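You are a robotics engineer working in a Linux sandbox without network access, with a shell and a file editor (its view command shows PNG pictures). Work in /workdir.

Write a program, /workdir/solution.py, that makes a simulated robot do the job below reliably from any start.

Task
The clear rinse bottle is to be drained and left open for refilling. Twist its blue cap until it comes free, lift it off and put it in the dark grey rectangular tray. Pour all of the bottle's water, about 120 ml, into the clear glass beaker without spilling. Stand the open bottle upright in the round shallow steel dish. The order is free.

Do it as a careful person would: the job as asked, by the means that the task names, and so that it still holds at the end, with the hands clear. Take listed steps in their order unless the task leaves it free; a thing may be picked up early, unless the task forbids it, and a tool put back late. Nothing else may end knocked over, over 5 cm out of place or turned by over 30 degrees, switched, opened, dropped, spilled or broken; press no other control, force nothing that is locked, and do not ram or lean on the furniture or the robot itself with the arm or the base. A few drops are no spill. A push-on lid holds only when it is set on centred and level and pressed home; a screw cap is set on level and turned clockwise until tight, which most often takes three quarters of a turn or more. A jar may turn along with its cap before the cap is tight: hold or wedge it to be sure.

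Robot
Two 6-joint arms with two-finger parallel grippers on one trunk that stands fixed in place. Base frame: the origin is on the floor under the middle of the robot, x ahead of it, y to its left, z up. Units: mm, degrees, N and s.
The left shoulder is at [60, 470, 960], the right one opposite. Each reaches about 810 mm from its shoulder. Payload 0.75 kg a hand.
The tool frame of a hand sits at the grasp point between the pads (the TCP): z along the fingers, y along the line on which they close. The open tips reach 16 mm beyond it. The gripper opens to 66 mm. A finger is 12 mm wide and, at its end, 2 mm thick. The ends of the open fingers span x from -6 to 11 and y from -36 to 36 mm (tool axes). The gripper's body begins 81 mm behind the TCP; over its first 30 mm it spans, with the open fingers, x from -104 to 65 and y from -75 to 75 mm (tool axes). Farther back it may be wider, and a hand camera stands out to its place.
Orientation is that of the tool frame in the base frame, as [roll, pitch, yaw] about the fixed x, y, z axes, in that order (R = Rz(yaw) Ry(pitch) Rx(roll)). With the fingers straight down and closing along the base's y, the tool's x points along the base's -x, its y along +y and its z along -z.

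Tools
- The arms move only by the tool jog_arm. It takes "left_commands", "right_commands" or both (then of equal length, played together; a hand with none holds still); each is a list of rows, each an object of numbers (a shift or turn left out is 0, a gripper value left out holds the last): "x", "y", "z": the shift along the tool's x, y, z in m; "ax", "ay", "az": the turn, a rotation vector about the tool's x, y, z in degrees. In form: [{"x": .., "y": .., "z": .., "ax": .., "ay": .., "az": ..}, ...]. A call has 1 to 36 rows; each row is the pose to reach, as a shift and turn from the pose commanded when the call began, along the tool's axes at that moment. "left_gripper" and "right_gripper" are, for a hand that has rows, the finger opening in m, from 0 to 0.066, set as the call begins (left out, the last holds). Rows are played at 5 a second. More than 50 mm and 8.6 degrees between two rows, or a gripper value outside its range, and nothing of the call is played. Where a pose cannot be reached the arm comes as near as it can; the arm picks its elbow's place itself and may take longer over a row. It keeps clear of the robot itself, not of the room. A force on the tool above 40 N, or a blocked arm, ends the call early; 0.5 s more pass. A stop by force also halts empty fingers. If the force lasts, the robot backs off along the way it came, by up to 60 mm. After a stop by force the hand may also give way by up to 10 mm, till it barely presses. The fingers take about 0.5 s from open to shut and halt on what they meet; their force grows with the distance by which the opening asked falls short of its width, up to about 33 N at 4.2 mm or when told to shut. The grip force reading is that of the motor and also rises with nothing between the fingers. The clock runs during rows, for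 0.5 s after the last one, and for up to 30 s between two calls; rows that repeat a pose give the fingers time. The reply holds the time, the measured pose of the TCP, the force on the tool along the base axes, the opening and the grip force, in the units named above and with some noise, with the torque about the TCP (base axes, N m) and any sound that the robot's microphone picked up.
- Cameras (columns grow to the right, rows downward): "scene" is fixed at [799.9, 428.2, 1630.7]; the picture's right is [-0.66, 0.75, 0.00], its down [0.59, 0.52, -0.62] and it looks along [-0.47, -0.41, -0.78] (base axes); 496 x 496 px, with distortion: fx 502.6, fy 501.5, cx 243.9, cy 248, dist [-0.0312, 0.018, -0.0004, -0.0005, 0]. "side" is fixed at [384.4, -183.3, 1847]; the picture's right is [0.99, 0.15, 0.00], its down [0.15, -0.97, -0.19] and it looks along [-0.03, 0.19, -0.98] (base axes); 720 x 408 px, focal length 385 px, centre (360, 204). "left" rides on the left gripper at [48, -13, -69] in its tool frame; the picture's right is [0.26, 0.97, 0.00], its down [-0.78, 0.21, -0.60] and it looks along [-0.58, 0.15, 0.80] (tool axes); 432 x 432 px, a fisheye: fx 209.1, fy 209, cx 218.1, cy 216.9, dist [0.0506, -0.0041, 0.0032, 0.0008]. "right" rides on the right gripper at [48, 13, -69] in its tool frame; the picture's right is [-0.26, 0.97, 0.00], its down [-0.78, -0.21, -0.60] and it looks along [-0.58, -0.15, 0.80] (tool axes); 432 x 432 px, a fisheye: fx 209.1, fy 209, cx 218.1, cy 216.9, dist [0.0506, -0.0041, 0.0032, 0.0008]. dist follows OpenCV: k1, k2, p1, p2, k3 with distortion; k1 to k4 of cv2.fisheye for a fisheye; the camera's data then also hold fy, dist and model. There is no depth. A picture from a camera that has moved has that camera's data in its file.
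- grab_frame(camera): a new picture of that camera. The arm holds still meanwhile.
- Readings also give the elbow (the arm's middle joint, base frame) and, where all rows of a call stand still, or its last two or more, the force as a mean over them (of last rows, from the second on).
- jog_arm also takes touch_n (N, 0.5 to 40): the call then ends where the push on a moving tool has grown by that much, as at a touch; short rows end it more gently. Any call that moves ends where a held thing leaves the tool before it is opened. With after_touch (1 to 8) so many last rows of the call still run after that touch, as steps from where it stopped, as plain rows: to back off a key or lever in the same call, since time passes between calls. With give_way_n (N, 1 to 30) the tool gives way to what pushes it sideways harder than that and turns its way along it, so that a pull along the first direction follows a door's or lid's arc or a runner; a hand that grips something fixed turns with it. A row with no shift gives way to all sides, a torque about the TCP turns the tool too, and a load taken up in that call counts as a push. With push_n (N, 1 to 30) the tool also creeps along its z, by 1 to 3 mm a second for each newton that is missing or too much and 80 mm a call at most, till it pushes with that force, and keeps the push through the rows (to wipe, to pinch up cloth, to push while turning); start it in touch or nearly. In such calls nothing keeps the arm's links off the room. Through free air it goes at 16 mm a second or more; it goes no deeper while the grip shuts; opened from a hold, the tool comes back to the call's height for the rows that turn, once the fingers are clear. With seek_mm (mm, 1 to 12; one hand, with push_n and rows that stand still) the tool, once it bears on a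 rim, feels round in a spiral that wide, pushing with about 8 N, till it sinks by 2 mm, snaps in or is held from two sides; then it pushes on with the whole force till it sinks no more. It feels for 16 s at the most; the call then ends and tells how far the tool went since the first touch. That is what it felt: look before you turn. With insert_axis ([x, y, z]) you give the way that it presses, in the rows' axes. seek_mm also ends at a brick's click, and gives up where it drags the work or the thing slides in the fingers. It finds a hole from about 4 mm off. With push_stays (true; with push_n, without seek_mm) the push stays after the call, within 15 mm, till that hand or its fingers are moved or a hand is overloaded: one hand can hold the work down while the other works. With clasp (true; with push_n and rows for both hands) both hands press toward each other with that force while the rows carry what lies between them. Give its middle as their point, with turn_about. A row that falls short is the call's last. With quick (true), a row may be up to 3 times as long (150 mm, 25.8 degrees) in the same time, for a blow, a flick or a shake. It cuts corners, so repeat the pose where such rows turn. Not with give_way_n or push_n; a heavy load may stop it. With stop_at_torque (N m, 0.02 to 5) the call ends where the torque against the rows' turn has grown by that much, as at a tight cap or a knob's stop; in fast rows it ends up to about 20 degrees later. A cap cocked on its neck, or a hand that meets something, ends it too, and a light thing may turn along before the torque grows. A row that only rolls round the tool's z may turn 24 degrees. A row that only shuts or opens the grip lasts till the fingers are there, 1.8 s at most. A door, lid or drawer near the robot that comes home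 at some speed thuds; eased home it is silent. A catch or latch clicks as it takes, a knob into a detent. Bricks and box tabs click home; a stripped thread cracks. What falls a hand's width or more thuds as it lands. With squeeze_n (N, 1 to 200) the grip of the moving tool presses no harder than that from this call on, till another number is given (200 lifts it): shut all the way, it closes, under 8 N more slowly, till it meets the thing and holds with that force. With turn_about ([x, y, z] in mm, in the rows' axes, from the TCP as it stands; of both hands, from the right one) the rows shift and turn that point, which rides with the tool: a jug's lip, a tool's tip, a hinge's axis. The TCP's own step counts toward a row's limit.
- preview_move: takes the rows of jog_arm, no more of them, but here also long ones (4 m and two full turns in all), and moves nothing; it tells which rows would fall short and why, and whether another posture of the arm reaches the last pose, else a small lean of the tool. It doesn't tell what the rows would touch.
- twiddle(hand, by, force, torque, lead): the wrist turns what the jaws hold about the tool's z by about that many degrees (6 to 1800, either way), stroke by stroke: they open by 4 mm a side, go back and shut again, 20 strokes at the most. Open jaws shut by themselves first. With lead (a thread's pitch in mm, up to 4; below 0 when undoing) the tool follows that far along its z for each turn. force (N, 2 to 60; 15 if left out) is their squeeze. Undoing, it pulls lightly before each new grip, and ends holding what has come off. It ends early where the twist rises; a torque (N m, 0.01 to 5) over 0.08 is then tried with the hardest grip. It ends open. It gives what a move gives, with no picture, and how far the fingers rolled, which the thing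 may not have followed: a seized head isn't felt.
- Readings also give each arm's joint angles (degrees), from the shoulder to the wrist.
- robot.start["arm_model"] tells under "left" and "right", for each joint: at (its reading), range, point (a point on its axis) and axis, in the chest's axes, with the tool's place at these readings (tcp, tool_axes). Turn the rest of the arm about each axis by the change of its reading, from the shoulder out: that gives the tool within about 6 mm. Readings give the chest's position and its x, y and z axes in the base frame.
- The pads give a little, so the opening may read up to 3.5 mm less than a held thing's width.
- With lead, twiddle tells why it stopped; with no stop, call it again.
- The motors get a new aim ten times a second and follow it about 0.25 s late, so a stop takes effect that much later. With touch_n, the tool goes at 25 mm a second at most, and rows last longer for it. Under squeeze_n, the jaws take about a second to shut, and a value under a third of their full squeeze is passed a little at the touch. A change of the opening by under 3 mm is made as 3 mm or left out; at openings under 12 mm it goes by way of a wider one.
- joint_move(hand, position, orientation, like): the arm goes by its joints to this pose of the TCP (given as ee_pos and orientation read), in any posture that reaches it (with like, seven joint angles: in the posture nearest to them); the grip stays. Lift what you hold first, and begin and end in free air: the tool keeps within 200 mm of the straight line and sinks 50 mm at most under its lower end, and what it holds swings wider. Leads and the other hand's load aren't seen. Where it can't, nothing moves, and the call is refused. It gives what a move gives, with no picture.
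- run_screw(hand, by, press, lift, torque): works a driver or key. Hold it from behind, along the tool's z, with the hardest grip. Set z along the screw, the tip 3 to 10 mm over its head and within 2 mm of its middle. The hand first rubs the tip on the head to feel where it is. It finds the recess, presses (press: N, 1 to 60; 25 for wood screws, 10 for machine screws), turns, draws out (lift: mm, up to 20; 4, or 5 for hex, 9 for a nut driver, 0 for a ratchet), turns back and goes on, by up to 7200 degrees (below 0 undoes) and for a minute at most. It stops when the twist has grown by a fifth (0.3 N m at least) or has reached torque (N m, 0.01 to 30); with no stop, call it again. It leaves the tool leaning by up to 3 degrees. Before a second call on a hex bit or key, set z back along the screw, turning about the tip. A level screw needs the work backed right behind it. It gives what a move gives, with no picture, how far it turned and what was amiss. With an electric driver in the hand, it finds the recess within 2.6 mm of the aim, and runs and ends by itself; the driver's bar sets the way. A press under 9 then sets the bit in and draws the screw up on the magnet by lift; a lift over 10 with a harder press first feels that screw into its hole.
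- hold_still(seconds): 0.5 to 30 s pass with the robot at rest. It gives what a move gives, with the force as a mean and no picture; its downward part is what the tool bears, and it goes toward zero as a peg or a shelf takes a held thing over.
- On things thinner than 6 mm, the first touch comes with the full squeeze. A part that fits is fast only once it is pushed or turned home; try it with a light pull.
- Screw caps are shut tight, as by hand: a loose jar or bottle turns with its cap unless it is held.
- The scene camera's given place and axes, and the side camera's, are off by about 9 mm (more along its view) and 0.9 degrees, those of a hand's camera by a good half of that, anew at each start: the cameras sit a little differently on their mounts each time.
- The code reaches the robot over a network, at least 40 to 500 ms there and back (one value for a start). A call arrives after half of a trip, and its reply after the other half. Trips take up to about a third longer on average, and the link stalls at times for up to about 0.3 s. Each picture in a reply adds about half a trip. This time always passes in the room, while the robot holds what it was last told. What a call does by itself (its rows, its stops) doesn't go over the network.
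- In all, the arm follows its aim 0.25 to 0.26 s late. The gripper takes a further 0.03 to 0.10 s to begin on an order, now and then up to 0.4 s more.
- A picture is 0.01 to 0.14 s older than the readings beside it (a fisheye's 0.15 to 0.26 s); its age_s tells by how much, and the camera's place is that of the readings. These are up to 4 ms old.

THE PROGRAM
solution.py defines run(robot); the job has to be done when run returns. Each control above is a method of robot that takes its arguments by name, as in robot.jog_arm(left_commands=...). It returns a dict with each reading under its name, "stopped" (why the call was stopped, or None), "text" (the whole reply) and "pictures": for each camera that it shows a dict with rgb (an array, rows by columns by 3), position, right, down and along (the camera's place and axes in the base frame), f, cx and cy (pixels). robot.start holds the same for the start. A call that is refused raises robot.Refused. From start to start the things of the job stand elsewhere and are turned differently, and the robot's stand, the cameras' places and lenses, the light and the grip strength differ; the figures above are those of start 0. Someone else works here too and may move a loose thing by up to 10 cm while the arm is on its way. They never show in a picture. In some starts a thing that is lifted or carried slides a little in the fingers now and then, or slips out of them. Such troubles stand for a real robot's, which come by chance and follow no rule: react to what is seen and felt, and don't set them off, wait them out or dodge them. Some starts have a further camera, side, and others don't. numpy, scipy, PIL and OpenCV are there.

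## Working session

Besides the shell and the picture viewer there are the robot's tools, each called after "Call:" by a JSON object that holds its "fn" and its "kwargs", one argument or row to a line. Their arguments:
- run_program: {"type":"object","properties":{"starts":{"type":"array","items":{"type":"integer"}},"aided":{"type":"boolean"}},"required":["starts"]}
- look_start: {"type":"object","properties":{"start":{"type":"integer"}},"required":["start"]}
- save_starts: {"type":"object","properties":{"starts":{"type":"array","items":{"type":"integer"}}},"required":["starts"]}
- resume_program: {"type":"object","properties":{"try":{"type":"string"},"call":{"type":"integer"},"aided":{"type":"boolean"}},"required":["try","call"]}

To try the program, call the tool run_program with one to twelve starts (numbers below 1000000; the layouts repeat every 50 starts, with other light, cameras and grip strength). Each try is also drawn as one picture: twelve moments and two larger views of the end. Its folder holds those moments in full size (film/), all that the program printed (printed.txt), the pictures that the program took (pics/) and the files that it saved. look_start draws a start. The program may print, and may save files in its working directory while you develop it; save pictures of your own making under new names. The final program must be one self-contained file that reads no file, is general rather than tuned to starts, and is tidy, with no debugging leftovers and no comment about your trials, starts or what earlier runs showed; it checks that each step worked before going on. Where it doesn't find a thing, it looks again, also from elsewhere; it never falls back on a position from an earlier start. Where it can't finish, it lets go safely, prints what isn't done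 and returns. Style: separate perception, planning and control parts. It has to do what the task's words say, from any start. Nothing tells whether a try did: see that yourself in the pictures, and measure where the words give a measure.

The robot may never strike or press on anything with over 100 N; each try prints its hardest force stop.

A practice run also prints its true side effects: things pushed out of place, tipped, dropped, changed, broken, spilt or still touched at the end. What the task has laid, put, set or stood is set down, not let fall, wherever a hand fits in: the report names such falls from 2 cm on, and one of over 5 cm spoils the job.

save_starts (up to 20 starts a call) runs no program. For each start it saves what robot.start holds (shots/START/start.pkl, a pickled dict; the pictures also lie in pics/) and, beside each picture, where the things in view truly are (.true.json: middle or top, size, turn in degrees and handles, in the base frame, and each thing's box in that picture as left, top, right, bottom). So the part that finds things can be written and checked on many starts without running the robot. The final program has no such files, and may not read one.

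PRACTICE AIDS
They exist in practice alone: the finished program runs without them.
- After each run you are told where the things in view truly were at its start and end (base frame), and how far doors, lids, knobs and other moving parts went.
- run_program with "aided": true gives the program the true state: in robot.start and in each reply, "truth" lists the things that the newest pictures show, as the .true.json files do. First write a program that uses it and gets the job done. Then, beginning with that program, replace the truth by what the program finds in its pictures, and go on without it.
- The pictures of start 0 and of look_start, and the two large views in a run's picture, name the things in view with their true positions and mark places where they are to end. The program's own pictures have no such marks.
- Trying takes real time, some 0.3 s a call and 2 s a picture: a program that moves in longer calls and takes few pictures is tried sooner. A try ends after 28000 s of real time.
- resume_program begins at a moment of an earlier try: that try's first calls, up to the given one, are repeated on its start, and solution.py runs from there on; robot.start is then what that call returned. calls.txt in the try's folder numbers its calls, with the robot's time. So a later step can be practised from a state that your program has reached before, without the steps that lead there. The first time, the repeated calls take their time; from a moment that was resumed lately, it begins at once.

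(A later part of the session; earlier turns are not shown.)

View /workdir/view/a.png

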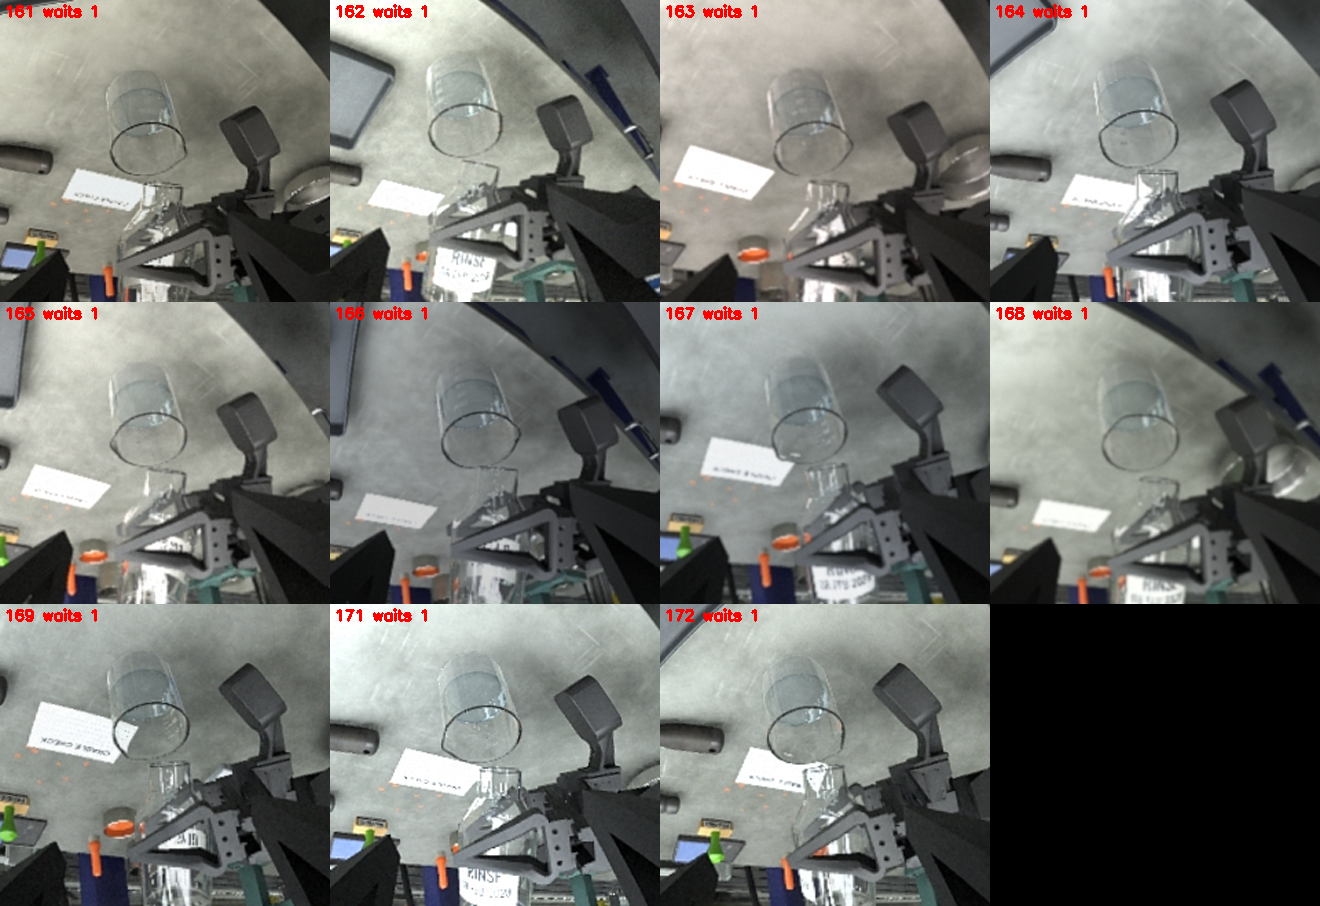

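```bash
cd /workdir && cat src/00_head.py src/40_plan.py src/60_job.py
```

```text
"""Open the rinse bottle, put its cap in the tray, drain it into the beaker, stand it in the dish."""
import cv2
import numpy as np
from scipy.optimize import least_squares
from scipy.spatial.transform import Rotation

UP = np.array([0.0, 0.0, 1.0])
TABLE_Z = 780.0
SHOULDER, ELBOW, WRIST, HAND_ROLL = np.eye(7)[[1, 3, 5, 6]]


class Trouble(Exception):
    """A step could not be done."""


class ForceStop(Trouble):
    """The robot ended a move at its force limit."""


class Refusal(Trouble):
    """The robot would not begin a move."""


SETBACKS = (Trouble, ValueError)  # a fit that breaks down raises the latter


# --------------------------------------------------------------------------- planning

BOTTLE_PROFILE = np.array([[0, SHOULDER_HEIGHT, 116, BOTTLE_HEIGHT],  # heights
                           [BOTTLE_RADIUS, BOTTLE_RADIUS, 20, 20]])   # radii
LIP_RADIUS, CAP_BELOW_MOUTH = 18.0, 6.5
GRIP_HEIGHT, GRIP_DEPTH, GRIP_DIP = 82.0, 22.0, 12.0  # the bottle fits only deep between the flaring fingers
CAP_GRIP, DEEP_CAP_GRIP = np.array([[2.0, 0.0, 9.0], [2.0, 0.0, 2.0]])  # the middle of a pinched cap, in tool axes
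PAD_MIDDLE = 3.5  # along the tool's x; a round wall that is pinched beside it swings about
CARRY_Z = BEAKER.z + 25
TWIST_PLACE = np.array([364.0, -149.0, CARRY_Z])
WAIT_PLACE = np.array([457.0, 157.0, CARRY_Z + 20])
POUR_REACH = 690.0  # farther out, the shoulder is too weak to raise the full bottle
BEAKER_LEEWAY = 42.0
PLATFORM_FRONT, PLATFORM_Z = 200.0, 833.0
SET_DOWN_XS = (370, 410, 450)  # within easy reach, and well behind the bench's front edge
ROLLS = np.arange(50.0, 136.0, 5.0)
FINGER_BACK = np.vstack([np.linspace((-3, 35, 17), (-19, 54, -32), 7), np.linspace((-22, 55, -40), (-28, 56, -66), 4)])
HAND_HULL = np.array([[x, y, z] for x, half, z in (
    *FINGER_BACK, (4, 38, 16), (4, 48, -17), (20, 60, -50), (-28, 75, -74), (-4, 75, -74), (20, 75, -74),
    (-28, 75, -98), (20, 75, -111), (-66, 21, -96), (-102, 21, -96), (-111, 21, -117), (52, 24, -66), (65, 24, -80),
    (40, 40, -150), (45, 45, -200)) for y in np.linspace(-half, half, 5)], float)


class Hold:
    """How the bottle sits in the hand: the middle of its mouth and its axis, in tool axes."""
    DEEPER_PER_WIDTH, DOWN_TO_NECK = 3.7, 49.0

    def __init__(self, tool, mouth, width):
        p, R = tool
        self.mouth, self.axis = (mouth - p) @ R, UP @ R
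        self.width, self.slid = width, 0.0

    @property
    def by_neck(self):
        return self.width < 50

    def feel(self, width):
        """A sliding bottle goes deeper between the flaring fingers, which then shut a little, or sinks to its neck."""
        if width < 50 and not self.by_neck:
            self.mouth, self.width = self.mouth - self.DOWN_TO_NECK * self.axis, width
        elif self.width - width > 0.5 and not self.by_neck:
            deeper = self.DEEPER_PER_WIDTH * (self.width - width)
            self.mouth, self.width, self.slid = self.mouth - UP * deeper, width, self.slid + deeper

    def blur(self):
        """How well the bottle's place is known along the tool's axes; the fingers keep it centred between them."""
        return np.array([3.0 + self.slid, 1.5, 3.0 + self.slid])

    def refit(self, tool, mouth):
        """Take the mouth to be where it was seen; a bottle that has slid has also swung about its middle."""
        p, R = tool
        mouth = (mouth - p) @ R * [1, 0, 1]
        if self.slid:
            self.axis = unit(self.axis + UP * (mouth - self.mouth)[2] / (BOTTLE_HEIGHT / 2))
        self.mouth = mouth

    def placed(self, tool, below_mouth=0.0):
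        """A point on the bottle's axis, and the axis."""
        p, R = tool
        return p + R @ (self.mouth - below_mouth * self.axis), R @ self.axis

    def surface(self):
        heights = np.arange(0, BOTTLE_HEIGHT + 1, 8.0)
        skin = np.concatenate([arc(np.interp(h, *BOTTLE_PROFILE), h - BOTTLE_HEIGHT, step=20) for h in heights])
        return self.mouth + skin @ swing_onto(UP, self.axis).T

    def lowest(self, tool):
        p, R = tool
        return (p + self.surface() @ R.T)[:, 2].min()

    def room_round_cap(self):
        """How far the other hand's fingertips, turning round the cap, stay above the fingers that hold the bottle."""
        tip = self.mouth - (CAP_BELOW_MOUTH + 7) * self.axis + 24 * np.cross(self.axis, [0, 1, 0])
        return np.interp(tip[2], FINGER_OUTLINE[:3, 2], FINGER_OUTLINE[:3, 0]) - tip[0]

    def carried(self, arm, place):
        """Tool pose over a place, the hand in line with the arm and the bottle's foot at the place's height."""
        R = tool_axes(arm.heading_to(place), GRIP_DIP)
        return place + UP * (BOTTLE_HEIGHT - (R @ self.mouth)[2]), R

    def upright(self, foot, heading):
        """Tool pose that stands the bottle on `foot`."""
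        R = tool_axes(heading, GRIP_DIP)
        R = swing_onto(R @ self.axis, UP) @ R
        return foot + UP * BOTTLE_HEIGHT - R @ self.mouth, R


def viewpoint(arm, target, distance, dip, veer):
    """Tool pose whose camera has the target in the clear part of its picture."""
    R = tool_axes(arm.heading_to(target) + veer, dip)
    return target - R @ (distance * turn([0, 1, 0], -10) @ UP + [48, 0, -69]), R


def side_pose(place, heading, back, z):
    """Tool pose with the TCP `back` before a place and at height z, fingers almost level."""
    return at_height(place - level(heading) * back, z), tool_axes(heading, GRIP_DIP)


def grasp_pose(foot, heading):
    dip = np.radians(GRIP_DIP)
    return side_pose(foot, heading, -GRIP_DEPTH * np.cos(dip), foot[2] + GRIP_HEIGHT - GRIP_DEPTH * np.sin(dip))


def twisting_pose(holder, cap, axis, height):
    """Tool pose on the cap's axis, with the camera on the side away from the arm that holds the bottle."""
    R = swing_onto(UP, axis) @ tool_axes(holder.heading_to(cap) + 180, 90)
    return cap + axis * height - 2 * R[:, 0], R


def room_for_grasp(arm, place, heading, obstacles):
    """How far a hand round the bottle at `place` keeps from the obstacles (rim, radius); -inf if it cannot get there."""
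    p, R = grasp_pose(at_height(place, TABLE_Z), heading)
    if arm.solve(p, R) is None:
        return -np.inf
    points = p + HAND_HULL @ R.T
    room = np.maximum(points[:, 0] - PLATFORM_FRONT, points[:, 2] - PLATFORM_Z).min()
    for rim, radius in obstacles:
        room = min(room, np.maximum(np.hypot(*(points - rim)[:, :2].T) - radius, points[:, 2] - rim[2]).min())
    return room


def best_heading(arm, place, obstacles):
    """Heading for a hand round the bottle at `place`: clear of the obstacles and easy for the arm."""
    def cost(veer):
        heading = arm.heading_to(place) + veer
        p, R = grasp_pose(at_height(place, TABLE_Z), heading)
        cramped = 215 - gap(p - R[:, 2] * arm.model.hand, arm.model.shoulder)
        return 0.2 * abs(veer) + 3 * max(0, 16 - room_for_grasp(arm, place, heading, obstacles)) + 0.3 * max(0, cramped)

    return arm.heading_to(place) + min(range(-50, 51, 5), key=cost)


def roomy_spot(arm, place, obstacles):
    """The nearest place with room for the arm's grasp to which the bottle can go straight, low over the bench."""
    def clearance(p):
        return min([gap(p, rim) - radius for rim, radius in obstacles] + [BOTTLE_RADIUS + 8])

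    def cost(spot):
        squeezed = clearance(place) - min(map(clearance, np.linspace(place, spot, 12)))
        room = room_for_grasp(arm, spot, best_heading(arm, spot, obstacles), obstacles)
        return gap(spot, place) + 20 * max(0, 16 - room) + 100 * squeezed

    return min((np.array([x, y, CAP.z]) for x in SET_DOWN_XS for y in range(-80, 321, 40)), key=cost)


def pouring_postures(arm, hold, beaker):
    """A posture high over the beaker and one for each of ROLLS.

    The bottle rolls about the line from the wrist to its lip, so the wrist joints alone do the pouring and the
    lip stays over one spot. Till the bottle lies level, the shoulder holds it and the lower finger clear of the rim.
    """
    lip = beaker - 17 * level(arm.heading_to(beaker) - 52) + UP * 26
    lever = UP * arm.model.hand + hold.mouth + LIP_RADIUS * unit(np.cross(UP, hold.axis))
    ahead = tool_axes(arm.heading_to(lip), 16)[:, 2]
    wrist, unrolled = lip - ahead * np.linalg.norm(lever), frame(ahead, UP) @ frame(lever, hold.axis).T
    body = np.vstack([hold.surface(), HAND_HULL])
    postures, q, lift = [], None, 0.0
    for roll in ROLLS[::-1]:
        R = turn(ahead, roll) @ unrolled
        p = wrist + R[:, 2] * arm.model.hand
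        q = arm.posture(p, R, q)
        points = p + body @ R.T
        beside = np.maximum(np.hypot(*(points - beaker)[:, :2].T) - BEAKER.radius - 13, 0)
        per_degree = np.radians(np.hypot(*(points - arm.model.shoulder)[:, :2].T))
        floor = np.maximum(beaker[2] + 14 - 2 * beside, TABLE_Z + 60)
        lift = max(lift, ((floor - points[:, 2]) / per_degree).max())
        postures.insert(0, q - SHOULDER * lift)
    return q - SHOULDER * ((CARRY_Z - points[:, 2]) / per_degree).max(), postures


def pouring_place(arm, beaker):
    """Where a beaker that stands too far from the pouring arm should go: if that will do, only as far as it may stay."""
    excess = gap(beaker, arm.model.shoulder) - POUR_REACH
    shift = excess + 15 if excess > BEAKER_LEEWAY - 8 else min(excess + 15, BEAKER_LEEWAY - 5)
    return beaker - shift * level(arm.heading_to(beaker))


def overhead_axes(arm, *places, along=None):
    """Tool axes, as steep as can be, with which the arm reaches these places and the air above them.

    With `along`, the fingers close across that heading.
    """
    heading = arm.heading_to(places[0])
    for dip in range(90, 49, -5):
        R = tool_axes(heading, dip, 0.0 if along is None else wrap(2 * (heading - along)) / 2)
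        if all(arm.solve(p + UP * up, R, least_bend=35.0) is not None for p in places for up in (-20, 90)):
            return R
    raise Trouble(f"the {arm.name} arm cannot reach {np.round(places[0])} from above")


def free_spot(obstacles, y):
    """A place on the bench, about at y, that is well clear of the obstacles (rim, radius)."""
    def cost(spot):
        return 0.1 * gap(spot, (SET_DOWN_XS[1], y)) - min([gap(spot, rim) - radius for rim, radius in obstacles] + [100])

    return min((np.array([x, y + aside, TABLE_Z]) for x in SET_DOWN_XS for aside in range(-150, 151, 30)), key=cost)


def lies_in_tray(cap, tray, axes):
    return bool(np.all(np.abs((cap - tray) @ axes)[:2] < TRAY.half[:2] - CAP.radius + 4))


# --------------------------------------------------------------------------- control: the job

class Job:
    """Does the next open step, checks it, and after any trouble takes stock and tries again."""
    FULL_KG, EMPTY_KG = 0.2, 0.08
    LIGHT_SQUEEZE = 15  # newtons
    FIRM_STROKES = 6  # the cap is not tried with a pull before so many strokes
    TRIES = 7

    def __init__(self, robot):
        self.link = Link(robot)
        self.left, self.right = Arm(self.link, "left"), Arm(self.link, "right")
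        self.scout = Scout(self.left, self.right)
        self.map = self.scout.map
        self.surveyed = self.poured = self.stood = self.spilt = False
        self.cap = "on the bottle"  # then "in the hand", "loose" or "in the tray"
        self.hold = None            # how the left hand holds the bottle, if it does
        self.way_back = []          # postures that take the tipped bottle away from the beaker
        self.beaker_home = None     # where the beaker belongs, while it stands elsewhere
        self.dish_in_doubt = False
        self.strokes = self.regrasps = 0

    @property
    def bottle(self):
        """The look of the standing bottle's top."""
        return CAP if self.cap == "on the bottle" else MOUTH

    def next_step(self):
        if not self.surveyed:
            return self.survey
        if self.cap == "in the hand":
            return self.stow_cap
        if not self.stood:
            if self.dish_in_doubt:
                return self.find_dish
            if self.hold is None:
                return self.take_bottle
            if self.badly_held():
                return self.regrasp
            if self.cap == "on the bottle":
                return self.unscrew
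            return self.stand_bottle if self.poured else self.pour
        if self.beaker_home is not None:
            return self.return_beaker
        return self.fetch_cap if self.cap == "loose" else None

    def run(self):
        tries = {}
        while step := self.next_step():
            tries[step] = tries.get(step, 0) + 1
            if tries[step] > self.TRIES:
                self.give_up()
                break
            try:
                step()
            except SETBACKS as trouble:
                print(f"{step.__name__}: {trouble}")
                self.attempt(self.recover)
        self.report()

    def report(self):
        steps = {"put the cap in the tray": self.cap == "in the tray",
                 "pour all the water into the beaker": self.poured and not self.spilt,
                 "stand the open bottle in the dish": self.stood, "put the beaker back": self.beaker_home is None}
        if all(steps.values()):
            print("Done: the cap is in the tray, the water in the beaker and the open bottle in the dish.")
        else:
            print("Not done:", "; ".join(step for step, done in steps.items() if not done))

    def attempt(self, action):
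        for _ in range(3):
            try:
                return action()
            except SETBACKS as trouble:
                print(f"{action.__name__}: {trouble}")

    def recover(self):
        """Take stock of what the hands hold, and bring both out into free air."""
        left, right = self.left, self.right
        self.link.call("hold_still", seconds=1)
        if self.cap == "in the hand" and right.width < 20:
            over_bottle = self.hold and not self.poured and gap(right.pose[0], left.pose[0]) < 90
            self.cap, right.held_cap = "on the bottle" if over_bottle else "loose", None
        if self.hold:
            self.hold.feel(left.width)
            if left.width < 25 or self.hold.by_neck and self.hold.lowest(left.pose) < TABLE_Z + 15:
                self.hold, self.way_back = None, []
        self.tip_back()
        if self.cap != "in the hand":
            right.grip(30 if right.width < 20 else Arm.OPEN)
            right.load = 0.0
        right.rise(max(1040, right.pose[0][2] + 60) if right.pose[0][2] < 1080 else 0)
        right.park()
        if self.cap != "in the hand":
            right.grip(Arm.OPEN)
        if self.hold:
            self.carry_aside()
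        else:
            left.grip(Arm.OPEN)
            left.load = 0.0
            left.rise(1040)
            left.park()

    def give_up(self):
        """Set down what the hands hold."""
        if self.cap == "in the hand":
            self.attempt(self.put_cap_aside)
        if self.hold:
            self.attempt(self.put_bottle_aside)
< truncated lines 338-385 >
...acles(BEAKER, DISH, TRAY))
        arm = self.left if first[1] + target[1] > 0 else self.right
        R = overhead_axes(arm, target, first)
        self.left.park()
        self.pinch_cap(arm, shape, DEEP_CAP_GRIP, squeeze=self.LIGHT_SQUEEZE)
        self.map.forget(shape)
        arm.load = self.FULL_KG
        arm.glide(at_height(arm.pose[0], CAP.z + 20), step=8, learn=False)
        arm.glide(target + UP * 20 - R @ DEEP_CAP_GRIP, R, step=8, spin=4)
        arm.lower(target - R @ DEEP_CAP_GRIP, R)
        arm.grip(Arm.OPEN)
        arm.load = 0.0
        self.map.expect(CAP, target)
        arm.rise(1000)
        arm.park()

    def check_hold(self):
        self.hold.feel(self.left.width)
        if self.hold.by_neck:
            raise Trouble("the bottle has slipped")

    def refit_hold(self, sighting, below_mouth):
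        """Take in the right camera's sighting of a point on the held bottle's axis."""
        left = self.left
        expected, axis = self.hold.placed(left.pose, below_mouth)
        place = self.map.tie(sighting, left.eye, left.reading, expected, self.hold.blur())
        self.hold.refit(left.pose, place + below_mouth * axis)

    def carry_aside(self):
        """Hold the bottle upright, out of the other hand's way."""
        left = self.left
        left.rise(left.pose[0][2] + CARRY_Z - self.hold.lowest(left.pose))
        left.draw_in()
        for place in (at_height(left.pose[0], WAIT_PLACE[2]), WAIT_PLACE):
            left.follow([left.posture(*self.hold.carried(left, place))])

    def set_bottle_down(self, foot, heading):
        left = self.left
        left.glide(*self.hold.upright(at_height(foot, CARRY_Z), heading))
        left.lower(*self.hold.upright(foot, heading), start=40)
        left.grip(Arm.OPEN)
        self.hold, left.load = None, 0.0
        self.map.expect(self.bottle, at_height(foot, self.bottle.z))
        left.glide(left.pose[0] + UP * 80, step=8)
        left.rise(1040)

    def put_bottle_aside(self):
        """Stand the bottle on a free part of the bench."""
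        obstacles = self.obstacles(BEAKER, DISH, TRAY, LOOSE_CAP)
        spot = free_spot(obstacles, 150)
        self.set_bottle_down(spot, best_heading(self.left, spot, obstacles))

    def badly_held(self):
        """Whether the bottle hangs by its neck, or has slid so far that the hands would meet at the cap."""
        return self.hold.by_neck or self.cap == "on the bottle" and self.hold.room_round_cap() < -2 - 3 * self.regrasps

    def regrasp(self):
        self.put_bottle_aside()
        self.regrasps += 1

    def find_dish(self):
        """Look for the dish anew, with the hand camera clear, and see whether the bottle stands in it."""
        if self.hold:
            self.put_bottle_aside()
        dish = self.scout.find(self.left, DISH, 270)
        seen = self.scout.gaze(self.left, at_height(dish, DISH.z + 40), 270, (MOUTH_IN_DISH,), veer=20)
        self.stood = bool(seen) and gap(self.map[MOUTH_IN_DISH], dish) < 35
        self.dish_in_doubt = False

    def stand_bottle(self):
        left = self.left
        dish = self.map[DISH]
        heading = best_heading(left, dish, self.obstacles(BEAKER))
        left.glide(*self.hold.upright(at_height(dish, CARRY_Z), heading))
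        self.check_hold()
        self.dish_in_doubt = True
        self.set_bottle_down(at_height(dish + 4 * level(heading), TABLE_Z + DISH_FLOOR), heading)
        seen = self.scout.gaze(left, at_height(dish, DISH.z + 40), 270, (MOUTH_IN_DISH, DISH))
        if MOUTH_IN_DISH not in seen or gap(self.map[MOUTH_IN_DISH], self.map[DISH]) > 35:
            raise Trouble("the bottle is not seen standing in the dish")
        self.stood = True

    # ---- the cap

    def unscrew(self):
        """Hold the bottle out to the right hand, which twists the cap stroke by stroke till it lifts freely."""
        left, right = self.left, self.right
        left.settle(*self.hold.carried(left, TWIST_PLACE), step=20, within=4)
        self.check_hold()

        def below_mouth():
            return CAP_BELOW_MOUTH - min(5.0, 0.8 * self.strokes)

        def over_cap(height):
            return twisting_pose(left, *self.hold.placed(left.pose, below_mouth()), height)

        p, R = over_cap(80)
        right.swing(p - 30 * level(right.heading_to(p)), R)
        for _ in range(2):
            view, (place, axis) = right.look(), self.hold.placed(left.pose, below_mouth())
            seen = find_held_cap(view, place, axis)
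            if seen.quality < 0.7:
                if self.strokes > self.FIRM_STROKES and not cap_shows(view, place):
                    self.cap = "loose"
                raise Trouble("the cap is not seen on the held bottle")
            self.refit_hold(seen, below_mouth())
            right.settle(*over_cap(45))
        if self.badly_held():
            raise Trouble("the bottle has slid too deep into the hand")
        right.grip(58)
        right.settle(*over_cap(9), step=8)
        for _ in range(16):
            p, R = over_cap(9)
            right.glide(p, R @ turn(UP, 35), spin=7.5)
            if not 42 < right.grip(0) < 52:
                raise Trouble("the cap is not well between the fingers")
            right.follow([right.joints - HAND_ROLL * 70 * right.model.sign[6]], 25, 7.5, learn=False)
            self.strokes += 1
            if self.strokes > self.FIRM_STROKES and self.cap_lifts():
                self.cap, right.held_cap = "in the hand", np.array([2.0, 0.0, 11.0])
                right.glide(right.pose[0] + UP * 35, step=10)
                return right.glide(right.pose[0] - 80 * level(right.heading_to(right.pose[0]) + 20))
            right.grip(58)
        raise Trouble("the cap does not come free")

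    def cap_lifts(self):
        """Pull the cap up a little: it is free if it follows and the bottle does not."""
        left, right = self.left, self.right
        before = right.pose[0], left.pose[0]
        right.glide(before[0] + UP * 12, step=3, learn=False)
        parted = (right.pose[0] - before[0] - left.pose[0] + before[1])[2]
        if parted > 5.5 and right.width > 35:
            return True
        right.glide(before[0], step=3, learn=False)
        return False

    def pinch_cap(self, arm, shape, grip, squeeze=200):
        """Come down on a cap, looking at it all the way, and shut the fingers on it."""
        R = overhead_axes(arm, self.map[shape], along=self.map.headings[shape] if isinstance(shape, LyingCap) else None)
        for move, up in ((arm.swing, 150), (arm.settle, 90), (arm.settle, 60)):
            move(self.map[shape] - R[:, 2] * up, R)
            if not self.map.follow(arm.look(), shape):
                raise Trouble("the cap is not where it was")
        arm.grip(58)
        arm.glide(self.map[shape] - R @ grip, R, step=6)
        if not 20 < arm.grip(0, squeeze) < 52:
            raise Trouble("the cap is not between the fingers")

    def lower_cap(self, spot, R):
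        self.right.lower(spot + UP * CAP.height / 2 - R @ self.right.held_cap, R)

    def release_cap(self):
        """Let go of the cap where it rests, and see that it stays behind."""
        right = self.right
        p, R = right.pose
        rest = p + R @ right.held_cap
        self.cap, right.held_cap = "loose", None
        for twist in (25, -25, 25):
            right.grip(Arm.OPEN)
            right.glide(p + UP * 16, step=5, learn=False)
            cap = track_cap(right.look(), rest)
            if cap.place[2] - rest[2] < 8:
                break
            right.glide(p - UP * 3, R, step=5, learn=False)
            right.glide(p - UP * 3, R @ turn(UP, twist), learn=False)
        self.map.expect(LOOSE_CAP, rest)
        right.rise(960)

    def stow_cap(self):
        right = self.right
        if TRAY not in self.map:
            self.scout.find(right, TRAY, 300)
        if self.hold and gap(self.left.pose[0], self.map[TRAY]) < 190:
            self.carry_aside()
        for z in (980, 885, 885):
            tray = self.map[TRAY]
            R = overhead_axes(right, at_height(tray, 890))
            right.glide(at_height(tray, z), R)
            if not self.map.observe(right.look(), TRAY):
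                self.map.forget(TRAY)
                raise Trouble("the tray is not where it was")
            if z < 900 and gap(tray, self.map[TRAY]) < 15:
                break
        if right.width < 20:
            raise Trouble("the cap has slipped out of the hand")
        self.lower_cap(at_height(self.map[TRAY], TABLE_Z + TRAY_FLOOR), R)
        self.release_cap()
        seen = self.scout.gaze(right, self.map[TRAY], 260, (TRAY, LOOSE_CAP))
        if LOOSE_CAP not in seen or not lies_in_tray(self.map[LOOSE_CAP], self.map[TRAY], self.map.axes(TRAY)):
            raise Trouble("the cap is not seen in the tray")
        self.cap = "in the tray"
        right.park()

    def fetch_cap(self):
        """Pick up a cap that has been dropped. One that fell into the tray is lifted and set down properly, too."""
        right = self.right
        self.left.park()
        self.pinch_cap(right, self.scout.find_any(right, (LOOSE_CAP, LYING_CAP), 220), CAP_GRIP)
        self.cap, right.held_cap = "in the hand", CAP_GRIP
        self.map.forget(LOOSE_CAP, LYING_CAP)
        right.rise(960)

    def put_cap_aside(self):
        """Lay the cap on a free part of the bench."""
        spot = free_spot(self.obstacles(BEAKER, DISH, TRAY, MOUTH), -220)
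        R = tool_axes(self.right.heading_to(spot), 80)
        self.right.glide(at_height(spot, 980), R)
        self.lower_cap(spot, R)
        self.release_cap()

    # ---- the water

    def move_beaker(self, target):
        """Pinch the beaker's wall and carry it to a place, just clear of the bench."""
        right = self.right
        beaker = self.map[BEAKER]
        R = overhead_axes(right, beaker, target)
        pinch = -R @ [PAD_MIDDLE, BEAKER.radius * np.sign(R[1, 1]), 0] - UP * 5
        right.glide(beaker + pinch + UP * 85, R)
        self.map.observe(right.look(), BEAKER)
        if gap(self.map[BEAKER], beaker) > 15:
            raise Trouble("the beaker is not where it was")
        beaker = self.map[BEAKER]
        right.settle(beaker + pinch + UP * 35, R)
        if not self.map.confirms(right.look(), BEAKER):
            raise Trouble("the beaker is not where it was")
        right.grip(32)
        right.glide(beaker + pinch, R, step=6)
        if not 0.8 < right.grip(0) < 12:
            raise Trouble("the beaker's wall is not between the fingers")
        self.beaker_home = beaker if self.beaker_home is None else self.beaker_home
        right.load = self.FULL_KG
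        right.glide(beaker + pinch + UP * 14, R, step=4)
        right.glide(target + pinch + UP * 14, R, step=8)
        right.lower(target + pinch, R)
        right.grip(32)
        right.load = 0.0
        right.rise(BEAKER.z + 85)
        right.grip(Arm.OPEN)
        right.draw_in()
        self.map.expect(BEAKER, target)
        if gap(self.scout.find(right, BEAKER, 220), target) > 20:
            raise Trouble("the beaker did not come along")

    def return_beaker(self):
        if BEAKER not in self.map or gap(self.map[BEAKER], self.beaker_home) > BEAKER_LEEWAY:
            self.left.park()
            self.scout.find(self.right, BEAKER, 220)
            self.move_beaker(self.beaker_home)
        self.beaker_home = None
        self.right.park()

    def aim_pour(self):
        """Plan the pour from one picture of the beaker's rim and the bottle's mouth."""
        self.check_hold()
        before, view = self.map[BEAKER], self.right.look()
        rim = self.map.observe(view, BEAKER).get(BEAKER)
        if rim is None:
            self.map.forget(BEAKER)
        if rim is None or gap(before, self.map[BEAKER]) > 15:
            raise Trouble("the beaker is not where it was")
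        mouth = find_mouth(view, *self.hold.placed(self.left.pose))
        if mouth.quality > 0.7:
            self.refit_hold(mouth, 0.0)
        ray = unit(rim.place - view.origin)
        return pouring_postures(self.left, self.hold, rim.place + 0.5 * ray * ((self.map[BEAKER] - rim.place) @ ray))

    def watch_beaker(self):
        """A picture of the pour, with the beaker still in its place under the lip."""
        view = self.right.look()
        if not self.map.confirms(view, BEAKER):
            self.spilt = True
            self.map.forget(BEAKER)
            raise Trouble("the beaker has left its place under the lip")
        return view

    def pour(self):
        """Tip the bottle slowly about its lip, low over the beaker, till no more water comes."""
        left, right = self.left, self.right
        if BEAKER not in self.map:
            self.scout.find(right, BEAKER, 220)
        beaker = self.map[BEAKER]
        if gap(beaker, left.model.shoulder) > POUR_REACH + 6 * (self.beaker_home is not None):
            self.carry_aside()
            if gap(self.scout.find(right, BEAKER, 220), beaker) < 15:
                self.move_beaker(pouring_place(left, self.map[BEAKER]))
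            return right.park()
        high, _ = pouring_postures(left, self.hold, beaker)
        self.way_back = [high]
        left.follow([high], 20, 4)
        if not self.scout.turn_to(right, beaker, 270, steepest=55):
            raise Trouble("the right camera cannot be brought to watch the beaker")
        for first, last in ((0, 3), (2, 4)):
            _, postures = self.aim_pour()
            self.way_back = [high] + postures[:last]
            left.follow(postures[first:last], 10, 3)
        _, postures = self.aim_pour()
        self.way_back = [high] + postures
        left.follow(postures[3:5], 6, 2)
        left.follow(postures[5:9], 6, 1.0)
        self.watch_beaker()
        left.follow(postures[9:], 6, 1.2)
        for _ in range(4):
            self.link.call("hold_still", seconds=3)
            mouth, axis = self.hold.placed(left.pose)
            if not stream_shows(self.watch_beaker(), mouth - LIP_RADIUS * unit(UP - axis * axis[2]), unit(np.cross(UP, axis))):
                break
        self.check_hold()
        if angle_between(axis, UP) < ROLLS[-1] - 10:
            raise Trouble("the bottle was not tipped far enough")
        self.poured, left.load = True, self.EMPTY_KG
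        self.tip_back()
        right.park()
        self.carry_aside()

    def tip_back(self):
        """Roll the bottle back from over the beaker and lift it clear."""
        left = self.left
        if len(self.way_back) > 1:
            high, *postures = self.way_back
            reached = int(np.argmin([np.abs(q - left.joints).sum() for q in postures]))
            left.follow([q - 1.2 * SHOULDER for q in postures[reached::-1][:max(1, reached - 3)]], 20, 5)
            left.follow([left.joints + SHOULDER * (high[1] - left.joints[1]) - ELBOW * 0.8], 15, learn=False)
            left.follow([np.r_[left.joints[:4], high[4:]]], 20, 5)
        self.way_back = []


def run(robot):
    Job(robot).run()
```

```bash
cd /workdir && ls runs/048_start170 runs/048_start170/film; cat runs/048_start170/printed.txt; cat runs/048_start170/calls.txt | cut -c1-160
```

```text
runs/048_start170:
calls.txt
film
film.png
pics
printed.txt
solution.py

runs/048_start170/film:
00_0s.png
01_17s.png
02_29s.png
03_47s.png
04_70s.png
05_86s.png
06_106s.png
07_123s.png
08_149s.png
09_177s.png
10_198s.png
11_226s.png
take_bottle: the left arm was stopped in row 13 (left hand): the held thing left the tool
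take_bottle: the left arm cannot reach [450. 120. 910.] from above
take_bottle: the left arm cannot reach [450. 120. 910.] from above
take_bottle: the left arm cannot reach [450. 120. 910.] from above
take_bottle: the left arm cannot reach [450. 120. 910.] from above
take_bottle: the left arm cannot reach [450. 120. 910.] from above
take_bottle: the left arm cannot reach [450. 120. 910.] from above
Not done: put the cap in the tray; pour all the water into the beaker; stand the open bottle in the dish
1 2.3 s jog_arm
2 4.5 s jog_arm
3 6.0 s joint_move
4 7.2 s joint_move
5 7.3 s grab_frame
6 10.3 s joint_move
7 10.4 s grab_frame
8 11.1 s grab_frame
9 14.1 s joint_move
10 14.2 s grab_frame
11 15.8 s joint_move
12 17.3 s joint_move
13 17.4 s grab_frame
14 20.0 s joint_move
15 20.1 s grab_frame
16 22.4 s joint_move
17 22.5 s grab_frame
18 24.2 s joint_move
19 25.5 s joint_move
20 25.6 s grab_frame
21 29.0 s joint_move
22 31.4 s jog_arm
23 31.5 s grab_frame
24 34.2 s jog_arm
25 35.8 s jog_arm
26 35.9 s grab_frame
27 38.5 s jog_arm
28 38.5 s grab_frame
29 41.1 s jog_arm
30 41.2 s grab_frame
31 45.3 s jog_arm
32 46.7 s jog_arm
33 50.4 s jog_arm
34 51.2 s joint_move
35 52.8 s hold_still
36 54.0 s jog_arm
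37 54.8 s joint_move
38 56.0 s jog_arm
39 57.6 s jog_arm
40 60.4 s jog_arm
41 63.6 s joint_move
42 65.0 s joint_move
43 65.1 s grab_frame
44 70.0 s joint_move
45 70.0 s grab_frame
46 74.5 s joint_move
47 74.6 s grab_frame
48 80.2 s joint_move
49 80.2 s grab_frame
50 86.5 s hold_still
51 87.7 s jog_arm
52 88.5 s joint_move
53 89.7 s jog_arm
54 90.8 s jog_arm
55 94.5 s jog_arm
56 96.5 s jog_arm
57 98.6 s jog_arm
58 100.7 s jog_arm
59 102.7 s jog_arm
60 104.4 s joint_move
61 106.4 s joint_move
62 106.5 s grab_frame
63 114.9 s hold_still
64 116.1 s jog_arm
65 116.9 s joint_move
66 118.1 s jog_arm
67 119.3 s jog_arm
68 122.9 s jog_arm
69 124.9 s jog_arm
70 127.0 s jog_arm
71 129.1 s jog_arm
72 131.1 s jog_arm
73 132.8 s joint_move
74 134.8 s joint_move
75 134.8 s grab_frame
76 141.2 s hold_still
77 142.4 s jog_arm
78 143.2 s joint_move
79 144.3 s jog_arm
80 145.6 s jog_arm
81 149.2 s jog_arm
82 151.6 s jog_arm
83 154.0 s jog_arm
84 155.8 s joint_move
85 157.7 s joint_move
86 157.8 s grab_frame
87 164.1 s hold_still
88 165.3 s jog_arm
89 166.1 s joint_move
90 167.3 s jog_arm
91 168.5 s jog_arm
92 172.2 s jog_arm
93 174.7 s jog_arm
94 177.1 s jog_arm
95 178.8 s joint_move
96 180.8 s joint_move
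97 180.8 s grab_frame
98 188.0 s hold_still
99 189.2 s jog_arm
100 190.0 s joint_move
101 191.2 s jog_arm
102 192.4 s jog_arm
103 196.1 s jog_arm
104 198.5 s jog_arm
105 200.9 s jog_arm
106 202.6 s joint_move
107 204.6 s joint_move
108 204.7 s grab_frame
109 211.2 s hold_still
110 212.4 s jog_arm
111 213.2 s joint_move
112 214.4 s jog_arm
113 215.6 s jog_arm
114 219.3 s jog_arm
115 221.7 s jog_arm
116 224.1 s jog_arm
117 225.9 s joint_move
```

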